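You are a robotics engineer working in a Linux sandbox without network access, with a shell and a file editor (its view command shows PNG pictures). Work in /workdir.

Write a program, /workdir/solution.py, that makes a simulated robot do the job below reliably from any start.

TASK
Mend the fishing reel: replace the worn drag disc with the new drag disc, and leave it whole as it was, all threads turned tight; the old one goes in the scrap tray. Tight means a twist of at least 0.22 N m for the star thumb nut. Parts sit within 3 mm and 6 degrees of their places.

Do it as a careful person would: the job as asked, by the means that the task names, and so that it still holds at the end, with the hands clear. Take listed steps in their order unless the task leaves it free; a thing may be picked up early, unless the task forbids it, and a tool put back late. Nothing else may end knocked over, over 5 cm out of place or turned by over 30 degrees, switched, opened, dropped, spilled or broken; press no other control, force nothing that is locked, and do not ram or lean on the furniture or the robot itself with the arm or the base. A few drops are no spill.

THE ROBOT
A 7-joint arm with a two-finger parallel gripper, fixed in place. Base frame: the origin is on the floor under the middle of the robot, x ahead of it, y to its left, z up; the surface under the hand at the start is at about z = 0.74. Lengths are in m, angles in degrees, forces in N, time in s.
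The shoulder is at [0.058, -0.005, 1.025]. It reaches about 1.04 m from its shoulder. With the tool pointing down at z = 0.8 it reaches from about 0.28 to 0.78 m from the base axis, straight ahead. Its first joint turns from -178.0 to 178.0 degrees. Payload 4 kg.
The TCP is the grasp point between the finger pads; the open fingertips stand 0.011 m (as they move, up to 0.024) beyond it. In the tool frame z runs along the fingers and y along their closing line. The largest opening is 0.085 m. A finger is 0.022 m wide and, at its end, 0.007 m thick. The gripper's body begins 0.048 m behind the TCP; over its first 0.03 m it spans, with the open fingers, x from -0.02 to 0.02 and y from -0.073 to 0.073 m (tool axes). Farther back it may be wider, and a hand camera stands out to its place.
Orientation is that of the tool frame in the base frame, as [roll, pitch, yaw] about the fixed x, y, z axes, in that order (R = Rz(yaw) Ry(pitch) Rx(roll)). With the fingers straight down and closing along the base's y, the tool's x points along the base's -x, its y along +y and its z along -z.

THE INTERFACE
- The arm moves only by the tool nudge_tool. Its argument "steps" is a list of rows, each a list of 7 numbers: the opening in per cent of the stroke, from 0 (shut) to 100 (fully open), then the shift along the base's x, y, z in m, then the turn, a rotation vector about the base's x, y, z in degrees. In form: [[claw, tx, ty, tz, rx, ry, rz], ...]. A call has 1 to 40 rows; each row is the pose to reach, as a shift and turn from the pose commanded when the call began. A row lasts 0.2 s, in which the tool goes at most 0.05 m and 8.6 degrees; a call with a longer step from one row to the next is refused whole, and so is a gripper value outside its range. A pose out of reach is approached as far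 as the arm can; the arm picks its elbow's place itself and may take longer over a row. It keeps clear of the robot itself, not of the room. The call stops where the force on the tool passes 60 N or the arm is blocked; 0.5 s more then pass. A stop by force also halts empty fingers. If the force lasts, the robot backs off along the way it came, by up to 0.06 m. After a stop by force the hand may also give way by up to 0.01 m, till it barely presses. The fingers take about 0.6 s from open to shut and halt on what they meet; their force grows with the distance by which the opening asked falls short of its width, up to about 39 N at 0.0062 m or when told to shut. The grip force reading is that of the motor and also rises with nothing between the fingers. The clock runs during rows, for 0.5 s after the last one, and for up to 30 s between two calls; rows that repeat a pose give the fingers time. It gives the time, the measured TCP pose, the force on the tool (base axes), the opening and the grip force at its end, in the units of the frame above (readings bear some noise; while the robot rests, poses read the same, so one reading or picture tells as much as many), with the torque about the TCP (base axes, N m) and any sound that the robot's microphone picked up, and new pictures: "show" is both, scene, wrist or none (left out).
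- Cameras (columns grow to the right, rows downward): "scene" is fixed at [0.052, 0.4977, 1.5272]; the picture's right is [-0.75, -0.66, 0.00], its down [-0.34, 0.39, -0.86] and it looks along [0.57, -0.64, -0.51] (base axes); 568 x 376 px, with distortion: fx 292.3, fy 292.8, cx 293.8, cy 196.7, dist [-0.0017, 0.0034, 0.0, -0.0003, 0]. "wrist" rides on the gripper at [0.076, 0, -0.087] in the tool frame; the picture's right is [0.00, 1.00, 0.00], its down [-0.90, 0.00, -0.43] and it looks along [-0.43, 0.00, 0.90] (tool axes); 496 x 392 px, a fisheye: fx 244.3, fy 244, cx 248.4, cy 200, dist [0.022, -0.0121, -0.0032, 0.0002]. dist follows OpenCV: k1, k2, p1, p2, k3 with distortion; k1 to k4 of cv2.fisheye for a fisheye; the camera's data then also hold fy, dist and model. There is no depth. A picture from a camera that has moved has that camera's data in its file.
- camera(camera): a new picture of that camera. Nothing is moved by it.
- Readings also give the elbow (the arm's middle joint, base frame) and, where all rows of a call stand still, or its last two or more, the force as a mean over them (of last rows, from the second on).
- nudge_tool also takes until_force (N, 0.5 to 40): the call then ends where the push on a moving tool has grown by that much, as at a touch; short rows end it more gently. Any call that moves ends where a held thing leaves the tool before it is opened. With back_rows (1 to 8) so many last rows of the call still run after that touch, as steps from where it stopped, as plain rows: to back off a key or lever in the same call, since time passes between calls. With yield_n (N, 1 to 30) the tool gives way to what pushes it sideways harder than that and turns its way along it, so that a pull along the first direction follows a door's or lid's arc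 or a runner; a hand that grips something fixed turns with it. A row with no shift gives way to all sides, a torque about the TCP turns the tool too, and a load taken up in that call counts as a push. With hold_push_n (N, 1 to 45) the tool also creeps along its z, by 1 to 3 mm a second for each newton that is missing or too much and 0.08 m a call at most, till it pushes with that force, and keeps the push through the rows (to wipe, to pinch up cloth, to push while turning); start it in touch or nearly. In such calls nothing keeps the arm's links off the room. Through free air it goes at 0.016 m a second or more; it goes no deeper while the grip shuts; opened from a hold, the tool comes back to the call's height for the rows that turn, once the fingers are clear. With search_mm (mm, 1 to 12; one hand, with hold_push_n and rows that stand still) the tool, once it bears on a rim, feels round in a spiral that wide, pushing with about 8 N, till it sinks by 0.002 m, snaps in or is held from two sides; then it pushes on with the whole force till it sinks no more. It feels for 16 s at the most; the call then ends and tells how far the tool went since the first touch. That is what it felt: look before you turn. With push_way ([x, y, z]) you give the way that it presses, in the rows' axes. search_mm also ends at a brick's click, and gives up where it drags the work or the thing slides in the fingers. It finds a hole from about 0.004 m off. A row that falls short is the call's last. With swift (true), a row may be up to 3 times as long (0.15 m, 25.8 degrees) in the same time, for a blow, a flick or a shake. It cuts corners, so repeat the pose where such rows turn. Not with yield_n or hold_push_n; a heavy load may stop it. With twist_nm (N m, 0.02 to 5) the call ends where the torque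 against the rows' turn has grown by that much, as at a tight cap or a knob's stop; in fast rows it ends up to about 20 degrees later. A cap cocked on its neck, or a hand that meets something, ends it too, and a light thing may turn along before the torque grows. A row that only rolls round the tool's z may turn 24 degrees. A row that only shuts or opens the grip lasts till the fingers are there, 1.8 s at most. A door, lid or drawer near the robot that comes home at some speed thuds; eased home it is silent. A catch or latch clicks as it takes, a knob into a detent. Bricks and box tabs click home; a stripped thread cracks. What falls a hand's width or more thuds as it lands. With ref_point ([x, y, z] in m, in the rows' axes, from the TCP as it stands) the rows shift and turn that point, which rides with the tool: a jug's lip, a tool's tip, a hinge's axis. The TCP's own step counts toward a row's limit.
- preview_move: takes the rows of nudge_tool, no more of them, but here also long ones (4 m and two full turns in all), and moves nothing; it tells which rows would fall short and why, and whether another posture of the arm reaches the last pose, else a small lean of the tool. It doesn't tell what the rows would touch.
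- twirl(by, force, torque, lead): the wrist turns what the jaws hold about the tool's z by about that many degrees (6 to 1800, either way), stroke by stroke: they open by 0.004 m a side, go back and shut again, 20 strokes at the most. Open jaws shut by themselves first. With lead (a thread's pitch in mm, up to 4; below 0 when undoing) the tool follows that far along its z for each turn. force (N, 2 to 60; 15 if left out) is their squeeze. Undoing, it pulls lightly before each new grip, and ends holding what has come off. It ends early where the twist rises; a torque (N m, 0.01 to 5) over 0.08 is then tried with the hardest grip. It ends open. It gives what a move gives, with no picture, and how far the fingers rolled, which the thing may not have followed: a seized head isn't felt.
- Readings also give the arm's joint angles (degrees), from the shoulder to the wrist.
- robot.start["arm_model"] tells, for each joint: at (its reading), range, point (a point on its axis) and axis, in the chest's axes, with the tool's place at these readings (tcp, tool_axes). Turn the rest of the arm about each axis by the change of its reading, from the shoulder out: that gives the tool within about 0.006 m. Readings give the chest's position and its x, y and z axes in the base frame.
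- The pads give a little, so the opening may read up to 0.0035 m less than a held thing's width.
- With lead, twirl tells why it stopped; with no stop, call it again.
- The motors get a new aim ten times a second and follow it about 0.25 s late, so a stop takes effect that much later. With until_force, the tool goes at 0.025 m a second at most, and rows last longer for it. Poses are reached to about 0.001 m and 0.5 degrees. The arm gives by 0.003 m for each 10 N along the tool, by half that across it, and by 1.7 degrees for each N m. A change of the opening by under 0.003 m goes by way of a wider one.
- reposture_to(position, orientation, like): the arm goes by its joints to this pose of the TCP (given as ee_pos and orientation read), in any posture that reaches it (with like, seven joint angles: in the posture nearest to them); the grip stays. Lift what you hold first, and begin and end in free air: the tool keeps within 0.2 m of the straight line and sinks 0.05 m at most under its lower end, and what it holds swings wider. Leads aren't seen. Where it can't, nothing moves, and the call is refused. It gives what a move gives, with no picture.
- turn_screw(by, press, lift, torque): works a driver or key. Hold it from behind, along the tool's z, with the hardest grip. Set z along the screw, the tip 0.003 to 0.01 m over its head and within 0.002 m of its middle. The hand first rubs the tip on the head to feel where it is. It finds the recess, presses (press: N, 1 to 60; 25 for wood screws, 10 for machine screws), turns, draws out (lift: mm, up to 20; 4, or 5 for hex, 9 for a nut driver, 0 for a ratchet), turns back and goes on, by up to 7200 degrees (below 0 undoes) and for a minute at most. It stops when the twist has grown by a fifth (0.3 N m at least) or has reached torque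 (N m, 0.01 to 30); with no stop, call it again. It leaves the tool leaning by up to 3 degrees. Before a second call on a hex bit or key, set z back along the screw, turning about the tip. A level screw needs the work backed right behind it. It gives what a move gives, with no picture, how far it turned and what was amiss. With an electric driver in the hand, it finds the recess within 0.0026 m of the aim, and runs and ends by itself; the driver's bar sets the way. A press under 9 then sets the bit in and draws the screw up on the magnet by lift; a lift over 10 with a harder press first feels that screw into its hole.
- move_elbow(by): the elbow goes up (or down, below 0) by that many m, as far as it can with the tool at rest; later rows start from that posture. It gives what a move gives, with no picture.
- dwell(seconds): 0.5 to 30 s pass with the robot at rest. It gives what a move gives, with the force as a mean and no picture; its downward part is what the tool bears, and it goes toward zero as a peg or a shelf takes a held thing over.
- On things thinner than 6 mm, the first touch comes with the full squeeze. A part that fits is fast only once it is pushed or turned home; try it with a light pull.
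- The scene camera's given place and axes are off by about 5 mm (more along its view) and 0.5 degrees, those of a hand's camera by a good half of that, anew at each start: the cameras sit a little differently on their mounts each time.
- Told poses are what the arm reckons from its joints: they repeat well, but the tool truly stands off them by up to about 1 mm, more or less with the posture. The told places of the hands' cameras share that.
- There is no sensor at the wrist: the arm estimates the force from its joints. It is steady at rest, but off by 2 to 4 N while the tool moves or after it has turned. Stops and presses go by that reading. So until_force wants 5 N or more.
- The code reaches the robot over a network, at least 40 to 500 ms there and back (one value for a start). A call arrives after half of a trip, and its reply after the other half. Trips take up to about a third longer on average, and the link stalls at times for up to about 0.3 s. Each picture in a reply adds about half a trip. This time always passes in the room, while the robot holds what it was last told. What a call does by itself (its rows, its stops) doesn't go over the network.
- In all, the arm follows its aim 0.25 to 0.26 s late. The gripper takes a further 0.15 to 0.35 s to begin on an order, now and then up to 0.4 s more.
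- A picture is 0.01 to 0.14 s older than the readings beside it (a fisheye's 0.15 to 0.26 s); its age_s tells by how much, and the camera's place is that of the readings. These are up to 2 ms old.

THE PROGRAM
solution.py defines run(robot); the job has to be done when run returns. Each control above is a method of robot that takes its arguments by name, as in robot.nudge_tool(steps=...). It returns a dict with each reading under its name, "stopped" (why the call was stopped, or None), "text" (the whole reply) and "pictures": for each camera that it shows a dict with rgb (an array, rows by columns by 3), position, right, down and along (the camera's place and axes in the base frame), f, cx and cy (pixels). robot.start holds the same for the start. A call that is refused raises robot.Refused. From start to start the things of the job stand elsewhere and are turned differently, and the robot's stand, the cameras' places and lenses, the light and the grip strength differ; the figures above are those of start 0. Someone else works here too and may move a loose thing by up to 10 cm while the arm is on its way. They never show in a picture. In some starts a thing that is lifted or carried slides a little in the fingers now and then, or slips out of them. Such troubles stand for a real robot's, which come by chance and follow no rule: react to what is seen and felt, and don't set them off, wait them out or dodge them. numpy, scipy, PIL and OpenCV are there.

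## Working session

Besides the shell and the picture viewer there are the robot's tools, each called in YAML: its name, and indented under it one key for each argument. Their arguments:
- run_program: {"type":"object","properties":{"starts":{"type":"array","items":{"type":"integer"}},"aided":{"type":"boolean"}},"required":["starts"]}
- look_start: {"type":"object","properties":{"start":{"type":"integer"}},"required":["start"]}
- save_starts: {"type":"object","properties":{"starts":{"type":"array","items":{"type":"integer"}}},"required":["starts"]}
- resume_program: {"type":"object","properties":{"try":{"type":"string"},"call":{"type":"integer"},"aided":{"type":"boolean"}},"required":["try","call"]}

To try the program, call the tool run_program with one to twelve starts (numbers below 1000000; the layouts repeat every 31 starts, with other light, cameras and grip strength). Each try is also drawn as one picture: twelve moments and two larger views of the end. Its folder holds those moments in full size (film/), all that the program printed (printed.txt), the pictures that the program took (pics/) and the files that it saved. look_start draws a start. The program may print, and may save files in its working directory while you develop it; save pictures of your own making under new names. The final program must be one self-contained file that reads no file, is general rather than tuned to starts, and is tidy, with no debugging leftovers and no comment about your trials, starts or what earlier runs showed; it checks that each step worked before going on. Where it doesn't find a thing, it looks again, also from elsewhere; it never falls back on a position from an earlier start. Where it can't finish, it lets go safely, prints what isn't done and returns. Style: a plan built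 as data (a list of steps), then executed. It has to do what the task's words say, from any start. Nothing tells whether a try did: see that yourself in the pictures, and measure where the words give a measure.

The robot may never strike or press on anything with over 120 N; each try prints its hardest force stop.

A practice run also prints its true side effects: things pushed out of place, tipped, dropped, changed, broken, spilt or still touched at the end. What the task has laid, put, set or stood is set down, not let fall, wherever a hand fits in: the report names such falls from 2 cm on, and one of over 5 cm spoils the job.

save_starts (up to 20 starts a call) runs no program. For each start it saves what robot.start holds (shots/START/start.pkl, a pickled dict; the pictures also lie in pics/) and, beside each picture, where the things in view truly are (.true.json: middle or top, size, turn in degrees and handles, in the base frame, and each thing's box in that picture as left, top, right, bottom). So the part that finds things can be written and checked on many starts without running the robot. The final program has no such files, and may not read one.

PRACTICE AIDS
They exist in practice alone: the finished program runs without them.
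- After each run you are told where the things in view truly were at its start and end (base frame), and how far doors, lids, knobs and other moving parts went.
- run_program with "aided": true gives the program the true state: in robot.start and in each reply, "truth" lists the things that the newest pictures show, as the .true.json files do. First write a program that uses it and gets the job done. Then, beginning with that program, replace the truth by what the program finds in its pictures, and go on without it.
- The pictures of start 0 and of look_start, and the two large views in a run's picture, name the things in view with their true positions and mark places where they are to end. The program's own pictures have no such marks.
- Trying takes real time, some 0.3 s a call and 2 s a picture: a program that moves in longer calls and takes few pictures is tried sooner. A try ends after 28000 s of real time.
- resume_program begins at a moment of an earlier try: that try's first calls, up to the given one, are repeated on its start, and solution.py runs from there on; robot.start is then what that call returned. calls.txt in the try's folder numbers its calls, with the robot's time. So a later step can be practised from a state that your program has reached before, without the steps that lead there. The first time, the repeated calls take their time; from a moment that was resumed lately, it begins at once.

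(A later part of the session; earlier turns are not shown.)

run_program:
  starts: [0,4,5,6,7,8,9,10,11,12]
  aided: true

```text
start 0: the program ran to its end; ended at 140 s after 98 calls; force stops 0; side effects: none; picture: runs/013_start0/film.png
truly, at the start (base frame, m): reel spool middle [0.61, -0.08, 0.799], turned -90.0 degrees; new drag disc middle [0.483, 0.136, 0.744], turned -70.0 degrees; pressure plate middle [0.61, -0.08, 0.826], turned -90.0 degrees; star thumb nut middle [0.61, -0.08, 0.839], turned -90.0 degrees; spindle cap middle [0.61, -0.08, 0.856], turned -90.0 degrees; reel scrap top [0.624, -0.277, 0.744], turned -81.0 degrees
truly, at the end (base frame, m): reel spool middle [0.61, -0.08, 0.799], turned -90.0 degrees; new drag disc middle [0.484, 0.136, 0.744], turned -72.0 degrees; pressure plate middle [0.61, -0.08, 0.826], turned -90.0 degrees; star thumb nut middle [0.61, -0.08, 0.839], turned -90.0 degrees; spindle cap middle [0.61, -0.08, 0.856], turned -90.0 degrees; reel scrap top [0.624, -0.277, 0.744], turned -81.0 degrees; coil pin middle [0.565, 0.355, 0.768], turned -90.0 degrees; coil rest middle [0.61, 0.355, 0.761], turned -90.0 degrees; mosquito coil middle [0.645, 0.355, 0.778], turned -90.0 degrees; burner dish middle [0.61, 0.53, 0.756], turned -90.0 degrees; scrap tray middle [0.624, -0.277, 0.751], turned -81.0 degrees
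5 slip leg 0 after 0.13 [-0.001 -0.   ] 0.744 0
F

start 4: the program ran to its end; ended at 145 s after 99 calls; force stops 0; side effects: none; picture: runs/013_start4/film.png
truly, at the start (base frame, m): reel spool middle [0.61, -0.18, 0.799], turned -90.0 degrees; new drag disc middle [0.398, -0.216, 0.744], turned 124.0 degrees; pressure plate middle [0.61, -0.18, 0.826], turned -90.0 degrees; star thumb nut middle [0.61, -0.18, 0.839], turned -90.0 degrees; spindle cap middle [0.61, -0.18, 0.856], turned -90.0 degrees; worn drag disc middle [0.61, -0.18, 0.815], turned -90.0 degrees; reel scrap top [0.625, -0.418, 0.744], turned -110.0 degrees; coil pin middle [0.565, 0.255, 0.768], turned -90.0 degrees; mosquito coil middle [0.645, 0.255, 0.778], turned -90.0 degrees; coil rest middle [0.61, 0.255, 0.761], turned -90.0 degrees
truly, at the end (base frame, m): reel spool middle [0.61, -0.18, 0.799], turned -90.0 degrees; new drag disc middle [0.398, -0.216, 0.744], turned 108.0 degrees; pressure plate middle [0.61, -0.18, 0.826], turned -90.0 degrees; star thumb nut middle [0.61, -0.18, 0.839], turned -90.0 degrees; spindle cap middle [0.61, -0.18, 0.856], turned -90.0 degrees; reel scrap top [0.625, -0.418, 0.744], turned -110.0 degrees; scrap tray middle [0.625, -0.418, 0.751], turned -110.0 degrees
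1 slide [ 0.3 -1.1 -5. ] 0
4 slip leg 1 after 0.152 [-0.061 -0.008] 0.744 0
6 slide [-1.1  0.1 -3. ] 0
F

start 5: the program ran to its end; ended at 131 s after 102 calls; force stops 0; side effects: none; picture: runs/013_start5/film.png
truly, at the start (base frame, m): reel spool middle [0.558, 0.446, 0.799], turned -45.0 degrees; new drag disc middle [0.332, 0.456, 0.744], turned 139.0 degrees; pressure plate middle [0.558, 0.446, 0.826], turned -45.0 degrees; star thumb nut middle [0.558, 0.446, 0.839], turned -45.0 degrees; spindle cap middle [0.558, 0.446, 0.856], turned -45.0 degrees; worn drag disc middle [0.558, 0.446, 0.815], turned -45.0 degrees; reel scrap top [0.554, 0.249, 0.744], turned -66.0 degrees
truly, at the end (base frame, m): reel spool middle [0.558, 0.446, 0.799], turned -45.0 degrees; new drag disc middle [0.331, 0.457, 0.744], turned 144.0 degrees; pressure plate middle [0.558, 0.446, 0.826], turned -45.0 degrees; star thumb nut middle [0.558, 0.446, 0.839], turned -45.0 degrees; spindle cap middle [0.558, 0.446, 0.856], turned -45.0 degrees; worn drag disc middle [0.558, 0.446, 0.815], turned -45.0 degrees; reel scrap top [0.554, 0.249, 0.744], turned -66.0 degrees; scrap tray middle [0.554, 0.249, 0.751], turned -66.0 degrees; coil rest middle [0.251, 0.753, 0.761], turned -45.0 degrees; reel leaflet middle [0.718, 0.685, 0.873], turned -46.0 degrees
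F

start 6: the program ran to its end; ended at 164 s after 102 calls; force stops 0; side effects: none; picture: runs/013_start6/film.png
truly, at the start (base frame, m): reel spool middle [0.523, 0.481, 0.799], turned -45.0 degrees; new drag disc middle [0.378, 0.596, 0.744], turned -16.0 degrees; pressure plate middle [0.523, 0.481, 0.826], turned -45.0 degrees; star thumb nut middle [0.523, 0.481, 0.839], turned -45.0 degrees; spindle cap middle [0.523, 0.481, 0.856], turned -45.0 degrees; worn drag disc middle [0.523, 0.481, 0.815], turned -45.0 degrees; reel scrap top [0.6, 0.318, 0.744], turned -67.0 degrees; scrap tray middle [0.6, 0.318, 0.751], turned -67.0 degrees
truly, at the end (base frame, m): reel spool middle [0.523, 0.481, 0.799], turned -45.0 degrees; new drag disc middle [0.378, 0.596, 0.744], turned -11.0 degrees; pressure plate middle [0.523, 0.481, 0.826], turned -45.0 degrees; star thumb nut middle [0.523, 0.481, 0.839], turned -45.0 degrees; spindle cap middle [0.523, 0.481, 0.856], turned -45.0 degrees; reel scrap top [0.6, 0.318, 0.744], turned -67.0 degrees; coil pin middle [0.184, 0.757, 0.768], turned -45.0 degrees; coil rest middle [0.215, 0.789, 0.761], turned -45.0 degrees; mosquito coil middle [0.24, 0.813, 0.778], turned -45.0 degrees; scrap tray middle [0.6, 0.318, 0.751], turned -67.0 degrees; reel leaflet middle [0.787, 0.531, 0.873], turned -63.0 degrees
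0 slide [ 5.1 -1.2  0.9] 1
F

start 7: the program ran to its end; ended at 158 s after 98 calls; force stops 0; side effects: none; picture: runs/013_start7/film.png
truly, at the start (base frame, m): reel spool middle [0.629, 0.375, 0.799], turned -45.0 degrees; new drag disc middle [0.487, 0.453, 0.744], turned 65.0 degrees; pressure plate middle [0.629, 0.375, 0.826], turned -45.0 degrees; star thumb nut middle [0.629, 0.375, 0.839], turned -45.0 degrees; spindle cap middle [0.629, 0.375, 0.856], turned -45.0 degrees; worn drag disc middle [0.629, 0.375, 0.815], turned -45.0 degrees; reel scrap top [0.686, 0.165, 0.744], turned -50.0 degrees; scrap tray middle [0.686, 0.165, 0.751], turned -50.0 degrees
truly, at the end (base frame, m): reel spool middle [0.629, 0.375, 0.799], turned -45.0 degrees; new drag disc middle [0.488, 0.453, 0.744], turned 69.0 degrees; pressure plate middle [0.629, 0.375, 0.826], turned -45.0 degrees; star thumb nut middle [0.629, 0.375, 0.839], turned -45.0 degrees; spindle cap middle [0.629, 0.375, 0.856], turned -45.0 degrees; worn drag disc middle [0.629, 0.375, 0.815], turned -45.0 degrees; reel scrap top [0.686, 0.165, 0.744], turned -50.0 degrees; scrap tray middle [0.686, 0.165, 0.751], turned -50.0 degrees; reel leaflet middle [0.847, 0.623, 0.873], turned -47.0 degrees
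2 slip leg 1 after 0.115 [-0.06   0.033] 0.744 0
F

start 8: the program ran to its end; ended at 149 s after 103 calls; force stops 0; side effects: none; picture: runs/013_start8/film.png
truly, at the start (base frame, m): reel spool middle [0.23, 0.61, 0.799], turned 0.0 degrees; new drag disc middle [0.217, 0.421, 0.744], turned -95.0 degrees; pressure plate middle [0.23, 0.61, 0.826], turned 0.0 degrees; star thumb nut middle [0.23, 0.61, 0.839], turned 0.0 degrees; spindle cap middle [0.23, 0.61, 0.856], turned 0.0 degrees; worn drag disc middle [0.23, 0.61, 0.815], turned 0.0 degrees; reel scrap top [0.448, 0.684, 0.744], turned -5.0 degrees
truly, at the end (base frame, m): reel spool middle [0.23, 0.61, 0.799], turned 0.0 degrees; new drag disc middle [0.217, 0.421, 0.744], turned -94.0 degrees; reel scrap top [0.448, 0.684, 0.744], turned -5.0 degrees; scrap tray middle [0.448, 0.684, 0.751], turned -5.0 degrees
1 slide [ 0.5 -0.1 -3.9] 0
4 slide [ 0.3 -0.1 -4.1] 0
7 slide [ 0.6  0.3 -2.2] 0
F

start 9: the program ran to its end; ended at 91 s after 67 calls; force stops 0; side effects: none; picture: runs/013_start9/film.png
truly, at the start (base frame, m): reel spool middle [0.558, 0.375, 0.799], turned -45.0 degrees; new drag disc middle [0.452, 0.445, 0.744], turned 173.0 degrees; pressure plate middle [0.558, 0.375, 0.826], turned -45.0 degrees; star thumb nut middle [0.558, 0.375, 0.839], turned -45.0 degrees; spindle cap middle [0.558, 0.375, 0.856], turned -45.0 degrees; worn drag disc middle [0.558, 0.375, 0.815], turned -45.0 degrees; reel scrap top [0.712, 0.208, 0.744], turned -8.0 degrees
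truly, at the end (base frame, m): reel spool middle [0.558, 0.375, 0.799], turned -45.0 degrees; new drag disc middle [0.479, 0.431, 0.747], turned -170.0 degrees; pressure plate middle [0.558, 0.375, 0.826], turned -45.0 degrees; star thumb nut middle [0.558, 0.375, 0.839], turned -45.0 degrees; spindle cap middle [0.558, 0.375, 0.856], turned -45.0 degrees; worn drag disc middle [0.558, 0.375, 0.815], turned -45.0 degrees; reel scrap top [0.712, 0.208, 0.744], turned -8.0 degrees; reel leaflet middle [0.801, 0.445, 0.873], turned -39.0 degrees; scrap tray middle [0.712, 0.208, 0.751], turned -8.0 degrees
0 slip leg 0 after 0.13 [0.018 0.019] 0.744 0
4 slip leg 1 after 0.034 [-0.018  0.012] 0.744 0
5 slide [-2.2  0.2 -0.3] 1
6 slip leg 1 after 0.087 [-0.048  0.035] 0.747 9

start 10: the program ran to its end; ended at 133 s after 102 calls; force stops 0; side effects: none; picture: runs/013_start10/film.png
truly, at the start (base frame, m): reel spool middle [0.56, -0.23, 0.799], turned -90.0 degrees; new drag disc middle [0.395, -0.3, 0.744], turned -51.0 degrees; pressure plate middle [0.56, -0.23, 0.826], turned -90.0 degrees; star thumb nut middle [0.56, -0.23, 0.839], turned -90.0 degrees; spindle cap middle [0.56, -0.23, 0.856], turned -90.0 degrees; worn drag disc middle [0.56, -0.23, 0.815], turned -90.0 degrees; reel scrap top [0.513, -0.417, 0.744], turned -87.0 degrees; scrap tray middle [0.513, -0.417, 0.751], turned -87.0 degrees
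truly, at the end (base frame, m): reel spool middle [0.56, -0.23, 0.799], turned -90.0 degrees; new drag disc middle [0.396, -0.299, 0.744], turned -49.0 degrees; pressure plate middle [0.56, -0.23, 0.826], turned -90.0 degrees; star thumb nut middle [0.56, -0.23, 0.839], turned -90.0 degrees; spindle cap middle [0.56, -0.23, 0.856], turned -90.0 degrees; worn drag disc middle [0.56, -0.23, 0.815], turned -90.0 degrees; reel scrap top [0.513, -0.417, 0.744], turned -87.0 degrees; scrap tray middle [0.513, -0.417, 0.751], turned -87.0 degrees; reel leaflet middle [0.852, -0.281, 0.873], turned -74.0 degrees
F

start 11: the program ran to its end; ended at 119 s after 98 calls; force stops 0; side effects: none; picture: runs/013_start11/film.png
truly, at the start (base frame, m): reel spool middle [0.18, 0.61, 0.799], turned 0.0 degrees; new drag disc middle [0.16, 0.524, 0.744], turned -57.0 degrees; pressure plate middle [0.18, 0.61, 0.826], turned 0.0 degrees; star thumb nut middle [0.18, 0.61, 0.839], turned 0.0 degrees; spindle cap middle [0.18, 0.61, 0.856], turned 0.0 degrees; worn drag disc middle [0.18, 0.61, 0.815], turned 0.0 degrees; reel scrap top [0.349, 0.48, 0.744], turned 13.0 degrees; scrap tray middle [0.349, 0.48, 0.751], turned 13.0 degrees
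truly, at the end (base frame, m): reel spool middle [0.18, 0.61, 0.799], turned 0.0 degrees; new drag disc middle [0.16, 0.524, 0.744], turned -66.0 degrees; pressure plate middle [0.18, 0.61, 0.826], turned 0.0 degrees; star thumb nut middle [0.18, 0.61, 0.839], turned 0.0 degrees; spindle cap middle [0.18, 0.61, 0.856], turned 0.0 degrees; reel scrap top [0.349, 0.48, 0.744], turned 13.0 degrees; scrap tray middle [0.349, 0.48, 0.751], turned 13.0 degrees; reel leaflet middle [0.267, 0.866, 0.873], turned -9.0 degrees; coil rest middle [-0.255, 0.61, 0.761], turned 0.0 degrees
5 slip leg 0 after 0.13 [-0.01  -0.001] 0.744 0
F

start 12: the program ran to its end; ended at 142 s after 103 calls; force stops 0; side effects: none; picture: runs/013_start12/film.png
truly, at the start (base frame, m): reel spool middle [0.61, -0.08, 0.799], turned -90.0 degrees; new drag disc middle [0.504, -0.025, 0.744], turned 15.0 degrees; pressure plate middle [0.61, -0.08, 0.826], turned -90.0 degrees; star thumb nut middle [0.61, -0.08, 0.839], turned -90.0 degrees; spindle cap middle [0.61, -0.08, 0.856], turned -90.0 degrees; worn drag disc middle [0.61, -0.08, 0.815], turned -90.0 degrees; reel scrap top [0.465, -0.199, 0.744], turned -105.0 degrees; scrap tray middle [0.465, -0.199, 0.751], turned -105.0 degrees
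truly, at the end (base frame, m): reel spool middle [0.61, -0.08, 0.799], turned -90.0 degrees; new drag disc middle [0.504, -0.024, 0.744], turned 9.0 degrees; pressure plate middle [0.61, -0.08, 0.826], turned -90.0 degrees; star thumb nut middle [0.61, -0.08, 0.839], turned -90.0 degrees; reel scrap top [0.465, -0.199, 0.744], turned -105.0 degrees; scrap tray middle [0.465, -0.199, 0.751], turned -105.0 degrees; reel leaflet middle [0.844, -0.043, 0.873], turned -90.0 degrees; coil pin middle [0.565, 0.355, 0.768], turned -90.0 degrees; coil rest middle [0.61, 0.355, 0.761], turned -90.0 degrees; mosquito coil middle [0.645, 0.355, 0.778], turned -90.0 degrees
4 slide [ 0.7  0.8 -6.9] 0
7 slide [ 0.2 -0.2 -5.7] 0
8 slide [ 0.2 -0.1 -7.1] 0
F
```

```bash
cd /workdir; cat > dev/vis0.py <<'EOF'
import numpy as np, cv2, pickle, glob
from scipy.spatial.transform import Rotation
from scipy.optimize import least_squares
class View:
    def __init__(s,p,mount=np.zeros(7)):
        s.p=p; s.rgb=p['rgb']; s.remount(mount)
    def remount(s,m):
        p=s.p; A=np.array([p['right'],p['down'],p['along']])
        s.eye=np.array(p['position'])+m[:3]@A; s.A=Rotation.from_rotvec(m[3:6]).as_matrix()@A
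        s.f=np.array([p['f'],p['fy']])*(1+m[6]); s.c=np.array([p['cx'],p['cy']]); return s
    def project(s,P):
        q=(np.asarray(P)-s.eye)@s.A.T; r=np.hypot(q[...,0],q[...,1])+1e-12
        t=np.arctan2(r,q[...,2]); k=s.p['dist']; t2=t*t
        d=t*(1+t2*(k[0]+t2*(k[1]+t2*(k[2]+t2*k[3]))))
        return q[...,:2]*(d/r)[...,None]*s.f+s.c
    def plan(s,c,z,half,res,yaw=0):
        g=np.arange(-half,half+res/2,res); X,Y=np.meshgrid(g,g); a=np.radians(yaw)
        P=np.dstack([c[0]+X*np.cos(a)-Y*np.sin(a),c[1]+X*np.sin(a)+Y*np.cos(a),X*0+z]); uv=s.project(P).astype(np.float32)
        return cv2.remap(s.rgb,uv,None,cv2.INTER_CUBIC)
def load(R,tag=None):
    out=[]
    for f in sorted(glob.glob(R+'/v*.pkl')):
        p=pickle.load(open(f,'rb')); p['file']=f
        if tag is None or p['tag'].startswith(tag): out.append(p)
    return out
def grid(ims,cols,out='pics/a.png'):
    ims=list(ims)
    while len(ims)%cols: ims.append(np.zeros_like(ims[0]))
    cv2.imwrite(out,np.vstack([np.hstack(ims[i:i+cols]) for i in range(0,len(ims),cols)])[...,::-1])
EOF
cat > dev/t1.py <<'EOF'
from vis0 import *
ims=[]
for s in (1,2,3,4):
    for p in load(f'runs/012_start{s}','cal'):
        t=p['known']['reel spool']
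        ims.append(View(p).plan(t['centre'],0.803,0.065,0.0005,t['yaw']+90))
grid(ims,6)
EOF
python3 dev/t1.py
```

```text
(no output)
```

View /workdir/pics/a.png

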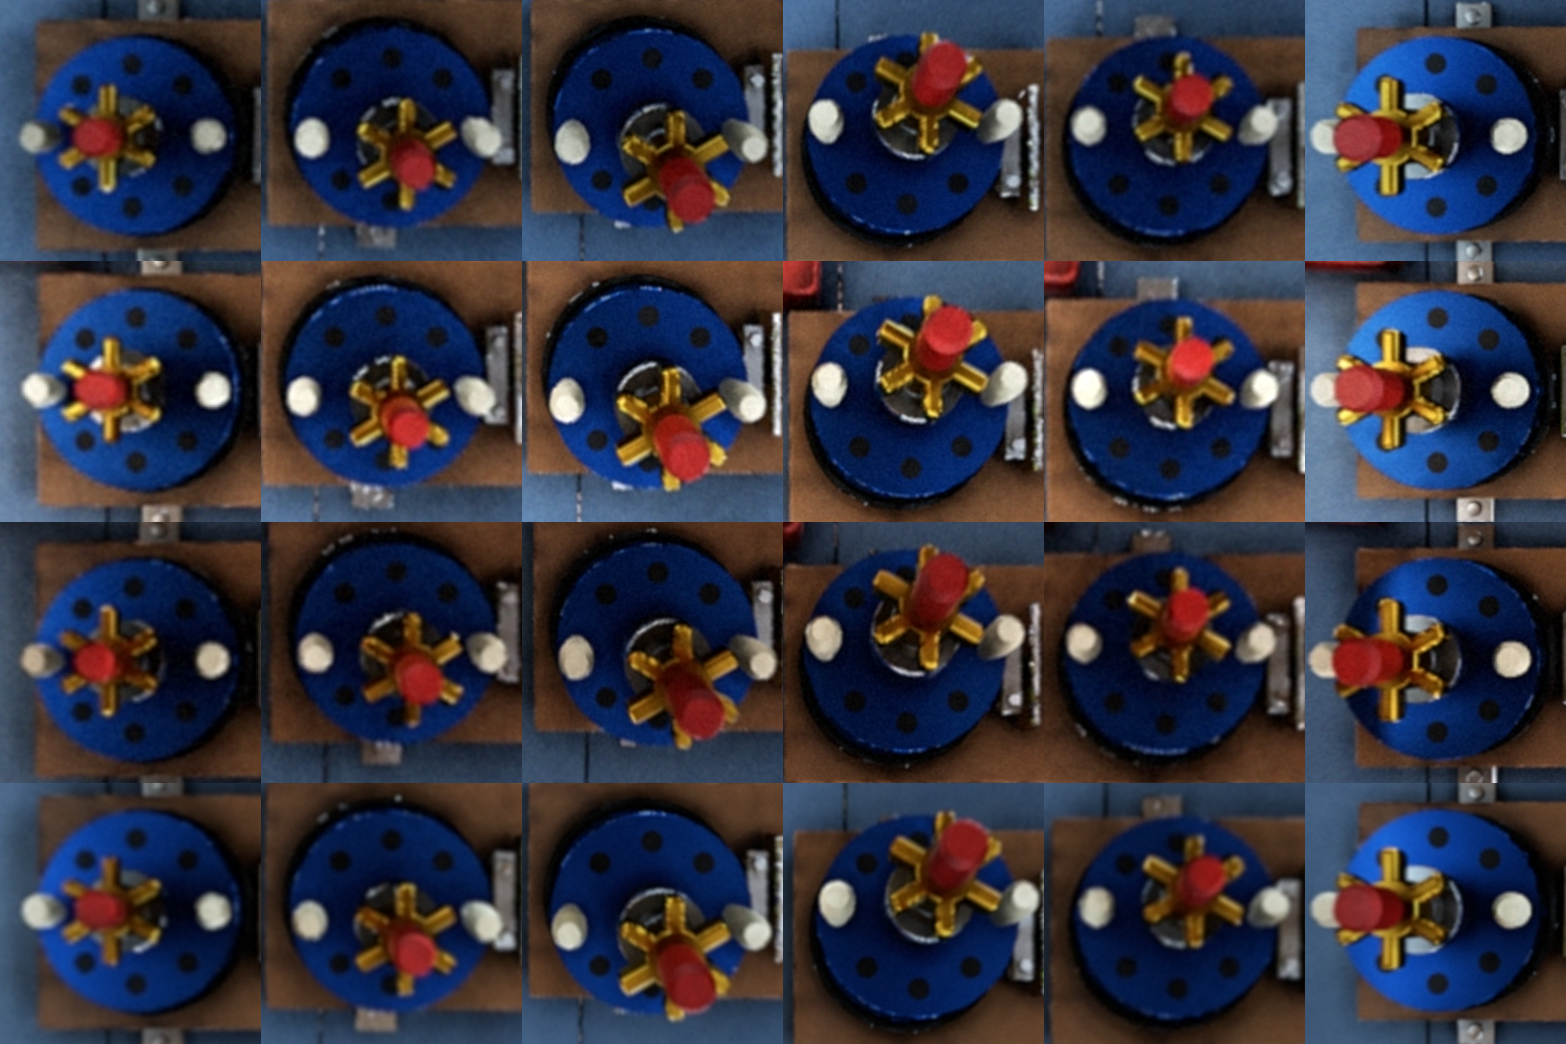

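```bash
cd /workdir; cat > dev/t2.py <<'EOF'
from vis0 import *
def dots(v,c,z=0.803,half=0.07,res=0.0005):
    im=v.plan(c,z,half,res).astype(np.float32)
    b=np.clip(im[...,2]-im[...,0],0,None)
    g=np.arange(-16,17)*res; r=np.hypot(*np.meshgrid(g,g))
    T=np.clip((r-0.0048)/0.0015,-.5,.5).astype(np.float32)
    S=cv2.matchTemplate(b,T,cv2.TM_CCOEFF_NORMED)
    out=[]
    for i,j in np.argwhere((S==cv2.dilate(S,np.ones((15,15))))&(S>0.75)):
        if not(0<i<S.shape[0]-1 and 0<j<S.shape[1]-1): continue
        w=im[i:i+33,j:j+33]; ring=w[(r>0.0062)&(r<0.008)]; core=w[r<0.003]
        if np.mean(ring[:,2]>2*ring[:,0])<0.97 or core[:,2].mean()>ring[:,2].mean()*.85: continue
        sub=lambda a,b,c:0.5*(a-c)/(a-2*b+c)
        out.append([c[0]-half+(j+16+sub(*S[i,j-1:j+2]))*res,c[1]-half+(i+16+sub(*S[i-1:i+2,j]))*res,z])
    return np.array(out).reshape(-1,3)
def calib(R,tags,free,pr=True):
    obs=[]
    for p in load(R):
        if not p['tag'].startswith(tags): continue
        t=p['known']['reel spool']; c=np.array(t['centre']); v=View(p)
        if np.linalg.norm((v.eye-c)[:2])>0.2: continue
        for d in dots(v,c):
            a=np.degrees(np.arctan2(*(d-c)[1::-1]))
            if abs(np.linalg.norm((d-c)[:2])-0.036)<0.008: obs.append((v,np.round(a/45)*45,v.project(d)))
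    def res(x):
        r=[]
        for v,a,uv in obs:
            a=np.radians(a)+x[10]; r.append(v.remount(x[:7]).project([c[0]+x[7]+(0.036+x[11])*np.cos(a),c[1]+x[8]+(0.036+x[11])*np.sin(a),0.803+x[9]])-uv)
        return np.r_[np.ravel(r)/0.2,x/free]
    o=least_squares(res,np.zeros(12),x_scale=free,loss='soft_l1')
    if pr: print(R,len(obs),(o.x*1000).round(1),'rms',(0.2*np.sqrt(np.mean(o.fun[:-12]**2))).round(2))
    return o.x
if __name__=='__main__':
  np.set_printoptions(suppress=True,linewidth=150)
  for s in (1,2,3,4):
    R=f'runs/012_start{s}'
    calib(R,('',),np.array([.005]*3+[.01]*3+[.02]+[.01]*3+[.1,.01]))
    calib(R,('cal',),np.array([.003]*3+[.005]*3+[.005]+[.01]*3+[.1,.00001]))
EOF
python3 dev/t2.py
```

```text
runs/012_start1 174 [ 1.9 -0.3  1.7  3.5  1.4  2.5 -3.8 -1.5  0.5 -1.5  0.4 -0. ] rms 0.41
runs/012_start1 25 [ 1.2 -0.8  0.7  3.7 -1.3  0.2  2.9 -1.5  0.3 -2.8 -1.2 -0. ] rms 0.38
runs/012_start2 182 [-0.2 -0.7  7.2  2.3  1.9  2.2 -7.2 -0.7 -0.5 -5.  -0.4  0. ] rms 0.39
runs/012_start2 24 [ 0.   0.5  0.  10.7  2.6  0.7 -0.3 -0.6 -0.5  1.6  0.9 -0. ] rms 0.32
runs/012_start3 170 [ 2.2  1.4  1.7  4.  -6.9 -0.3 -4.7  0.5  0.1  3.3 -0.1  0. ] rms 0.26
runs/012_start3 25 [ 2.6  1.   1.2  4.2 -5.2 -1.2  0.7  0.5  0.   2.1 -2.3 -0. ] rms 0.2
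runs/012_start4 75 [-2.  -0.3  0.4  7.9 -2.4 -5.   1.9  1.2  0.   2.4 -2.4  0.1] rms 0.24
runs/012_start4 26 [-2.9  0.3  0.4  6.2 -6.5 -2.7 -0.7  1.2  0.   2.9  1.3 -0. ] rms 0.23
```

```bash
cd /workdir; cat > dev/t3.py <<'EOF'
from vis0 import *
import t2
np.set_printoptions(suppress=True,linewidth=150)
def ld(R):
    out=[]
    for f in glob.glob('runs/00[3-7]_start0/*.pkl'):
        p=pickle.load(open(f,'rb')); p['tag']='';p['file']=f; p['known']={'reel spool':{'centre':[.61,-.08,.8]}}; out.append(p)
    return out
t2.load=ld
x=t2.calib('0',('',),np.array([.005]*3+[.01]*3+[.02]+[.01]*3+[.1,.00001]))
c=np.array([.61+x[7],-.08+x[8],0])
def circ(r,z,u=0,v=0): a=np.linspace(0,6.283,60); return c+np.c_[u+r*np.cos(a),v+r*np.sin(a),a*0+z]
def rect(u0,u1,v,z,v0=None):
    v0=-v if v0 is None else v0
    P=np.array([[u0,v0,z],[u1,v0,z],[u1,v,z],[u0,v,z],[u0,v0,z]]); return c+np.vstack([np.linspace(P[i],P[i+1],12) for i in range(4)])
L=[circ(.05,.803),circ(.007,.821,.039),circ(.007,.821,-.039),circ(.008,.864),circ(.019,.824),circ(.012,.811),circ(.058,.778),rect(-.062,.092,.062,.76),rect(-.062,.092,.062,.74),rect(-.01,.01,.08,.742),rect(.06,.08,.025,.78)]
ims=[]
for f in ['003_start0/top96','003_start0/leaf5','003_start0/sidec','003_start0/above','003_start0/sideb','003_start0/leaf4']:
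    p=pickle.load(open(f'runs/{f}.pkl','rb')); v=View(p,x[:7]); k=3
    im=cv2.resize(p['rgb'],None,fx=k,fy=k,interpolation=cv2.INTER_CUBIC); im=(255*(im/255)**.7).astype(np.uint8)
    for l in L: cv2.polylines(im,[np.int32(((v.project(l)+.5)*k-.5)*16)],False,(0,255,0),1,cv2.LINE_AA,4)
    m=v.project(c+[.012,0,.79])*k; ims.append(cv2.getRectSubPix(im,(760,600),tuple(m)))
grid([ims[i] for i in (0,2,3,4)],2)
EOF
python3 dev/t3.py
```

```text
0 136 [-2.6  0.2 -0.8  1.3  2.5 -3.1 -4.1  0.2 -0.3 -0.1 -1.7  0. ] rms 0.48
```

View /workdir/pics/a.png

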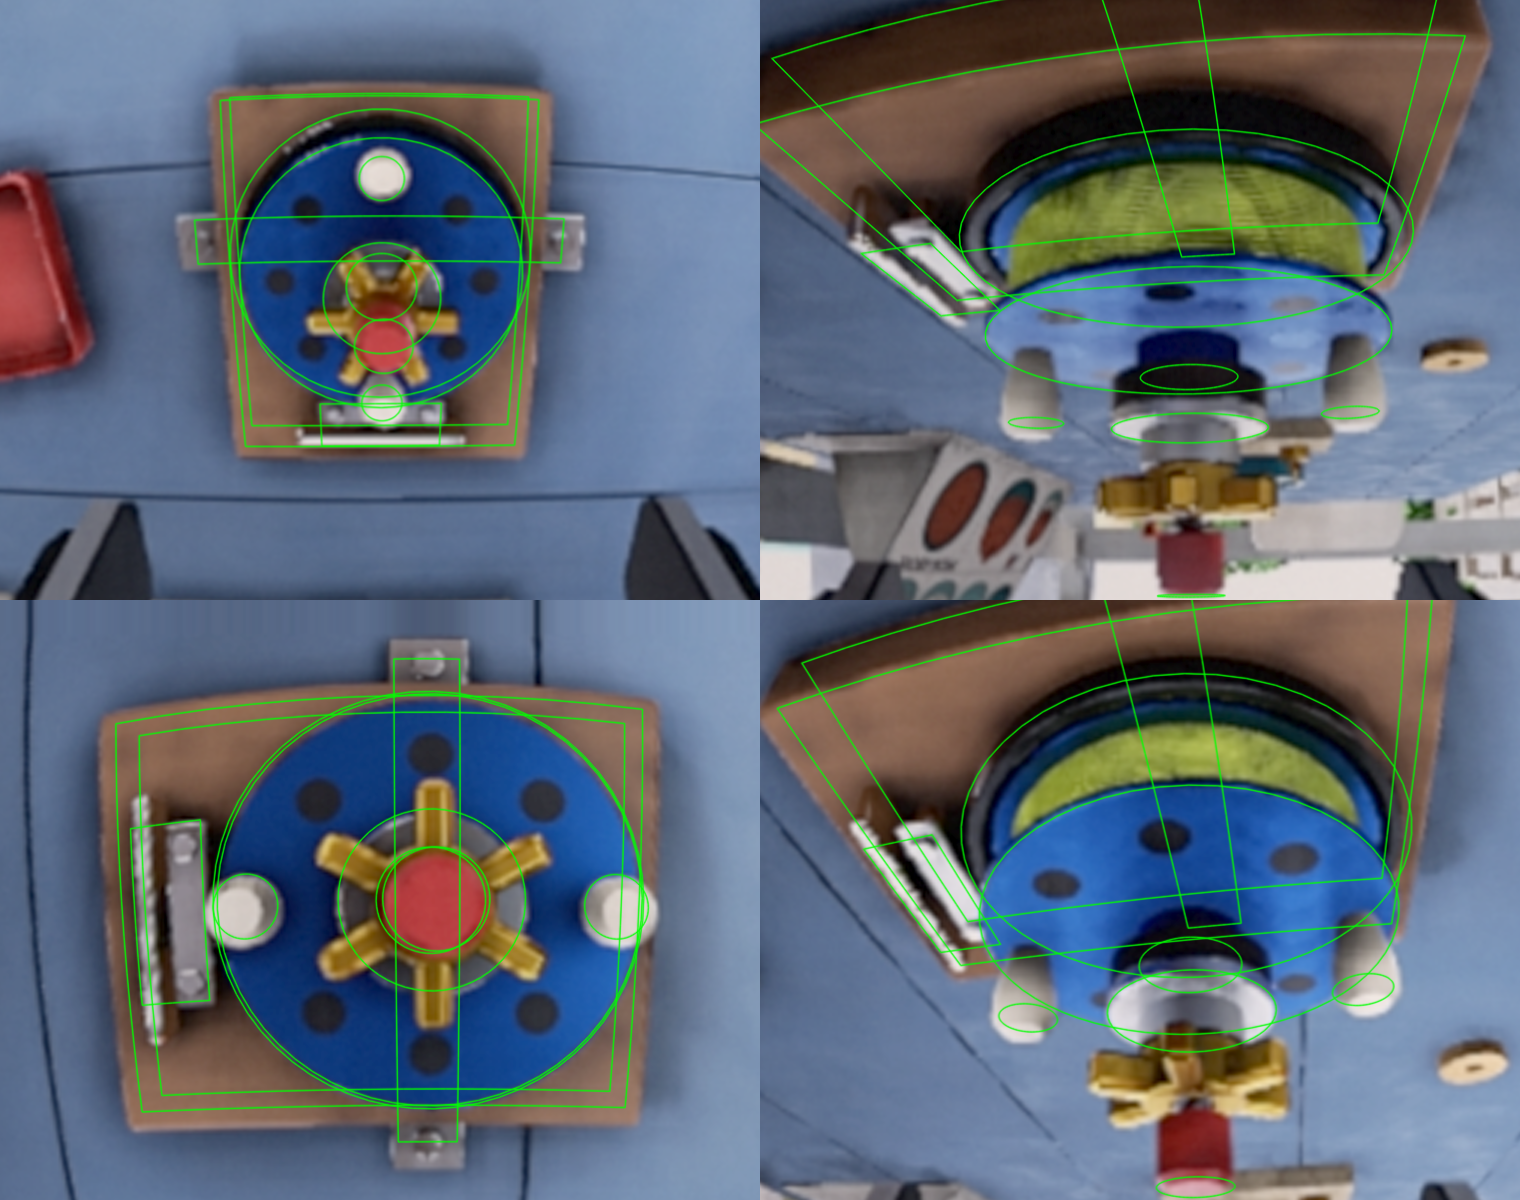

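```bash
cd /workdir; ls; ls dev runs; cat dev/arm.py; cat dev/spy.py
```

```text
dev
pics
runs
shots
solution.py
start0
dev:
aided1.py
arm.py
lib0.py
mont.py
short.sh
slides.py
spy.py
t1.py
t2.py
t3.py
vis0.py

runs:
003_start0
004_start0
005_start0
006_start0
007_start0
008_start0
009_start0
010_start0
011_start0
012_start1
012_start2
012_start3
012_start4
013_start0
013_start10
013_start11
013_start12
013_start4
013_start5
013_start6
013_start7
013_start8
013_start9
import numpy as np, cv2, pickle
from scipy.spatial.transform import Rotation
TABLE=0.74; OPEN=0.085
UP=np.array([0,0,1.0])
def wrap(a,p=360.0): return (a+p/2)%p-p/2
def bearing(p): return np.degrees(np.arctan2(p[1],p[0]))
def along(h): return np.array([np.cos(np.radians(h)),np.sin(np.radians(h)),0.0])
def tool_frame(h, lean=(0,0,0)):
    return Rotation.from_rotvec(lean,degrees=True)*Rotation.from_euler('xyz',[180,0,h+180],degrees=True)
def tip_reach(g): return np.interp(g,[0,.02,.04,.05,.06,.072,.085],[.024,.0241,.0228,.0213,.0192,.0158,.0112])
class Arm:
    def __init__(self, robot):
        self.robot=robot; self.state=robot.start
        self.heading=bearing(self.state['ee_pos'])+180+self.state['joint angles'][6]
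        self.gap=min(OPEN,self.state['finger_gap']); self.adopt()
    @property
    def position(self): return np.array(self.state['ee_pos'],float)
    @property
    def frame(self): return Rotation.from_euler('xyz',self.state['orientation'],degrees=True)
    def adopt(self):
        self.aim=self.position; self.sent=self.position; self.sent_frame=self.frame
        off=(self.frame*tool_frame(self.heading).inv()).as_quat()
        self.heading+=wrap(np.degrees(2*np.arctan2(off[2],off[3])))
        self.lean=(self.frame*tool_frame(self.heading).inv()).as_rotvec(degrees=True)
    def move(self,to=None,heading=None,lean=None,gap=None,step=0.03,turn=8.0,rest=0,free=True,**stops):
        begin=np.r_[self.aim,self.heading,self.lean]
        end=np.r_[self.aim if to is None else to,self.heading if heading is None else heading,self.lean if lean is None else lean]
        if gap is not None: self.gap=gap
        way=end-begin
        n=max(1,int(np.ceil(max(np.linalg.norm(way[:3])/step,(abs(way[3])+np.linalg.norm(way[4:]))/turn)-1e-6)))
        path=[begin+way*min(i,n)/n for i in range(1,n+rest+1)]
        per=min(40,int(175/max(abs(way[3])/n,1)))
        for i in range(0,len(path),per):
            leg=path[i:i+per]
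            rows=[[100*self.gap/OPEN,*(p[:3]-self.sent),*(tool_frame(p[3],p[4:])*self.sent_frame.inv()).as_rotvec(degrees=True)] for p in leg]
            self.state=self.robot.nudge_tool(steps=np.array(rows).tolist(),**stops)
            if self.state['stopped']:
                if "row's line" in self.state['stopped'] and np.abs(way[3:]).max()<0.5:
                    u=way[:3]/np.linalg.norm(way[:3])
                    self.aim=self.sent=begin[:3]+u*((self.position-begin[:3])@u)
                    self.sent_frame=tool_frame(self.heading,self.lean)
                else: self.adopt()
                return False
            self.aim,self.heading,self.lean=leg[-1][:3],leg[-1][3],leg[-1][4:]
            self.sent,self.sent_frame=self.aim,tool_frame(self.heading,self.lean)
        if free: self.trim(0.3)
        return True
    def trim(self,g):
        self.sent=self.sent+g*(self.position-self.sent)
        self.sent_frame=Rotation.from_rotvec(g*(self.frame*self.sent_frame.inv()).as_rotvec())*self.sent_frame

import pickle, sys
class Spy:
    """Practice only: logs the calls and stores the pictures."""
    def __init__(s, robot):
        s.r=robot; s.start=robot.start; s.Refused=robot.Refused; s.truth={}; s.n=0; s.last=robot.start; s.take(robot.start)
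        s.log=open('log.txt','w')
    def take(s,rep):
        for t in rep.get('truth') or []: s.truth[t['name']]=t
    def say(s,*a):
        print(*a,file=s.log,flush=True)
    def __getattr__(s,name):
        def call(**kw):
            f=sys._getframe(1); st=[]
            while f and f.f_code.co_name not in('run','<module>'): st.append(f.f_code.co_name); f=f.f_back
            rep=getattr(s.r,name)(**kw); s.n+=1; s.take(rep)
            if name=='camera':
                d=dict(rep['pictures'][kw['camera']]); d.update(truth=rep.get('truth'),known=dict(s.truth),stack=st[::-1],state={k:s.last[k] for k in('ee_pos','orientation','finger_gap')},tag=getattr(s,'tag',''))
                pickle.dump(d,open(f'v{s.n:04d}.pkl','wb')); s.say(s.n,'PIC','>'.join(st[::-1]),s.tag)
            elif 'ee_pos' in rep:
                s.last=r=rep
                keys=('clock','ee_pos','orientation','ft_','finger_','joint','elbow','chest','mean force')
                s.say(s.n,'>'.join(st[::-1]),'t',r['clock'],r['ee_pos'],r['orientation'],'F',r['ft_force'],'T',r['ft_torque'][2],'g',r['finger_gap'],r['finger_force'],'j',r['joint angles'][2],r['joint angles'][6],[l[:110] for l in r['text'].split('\n') if not l.startswith(keys)] or '')
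            return rep
        return call
    tag=''
```

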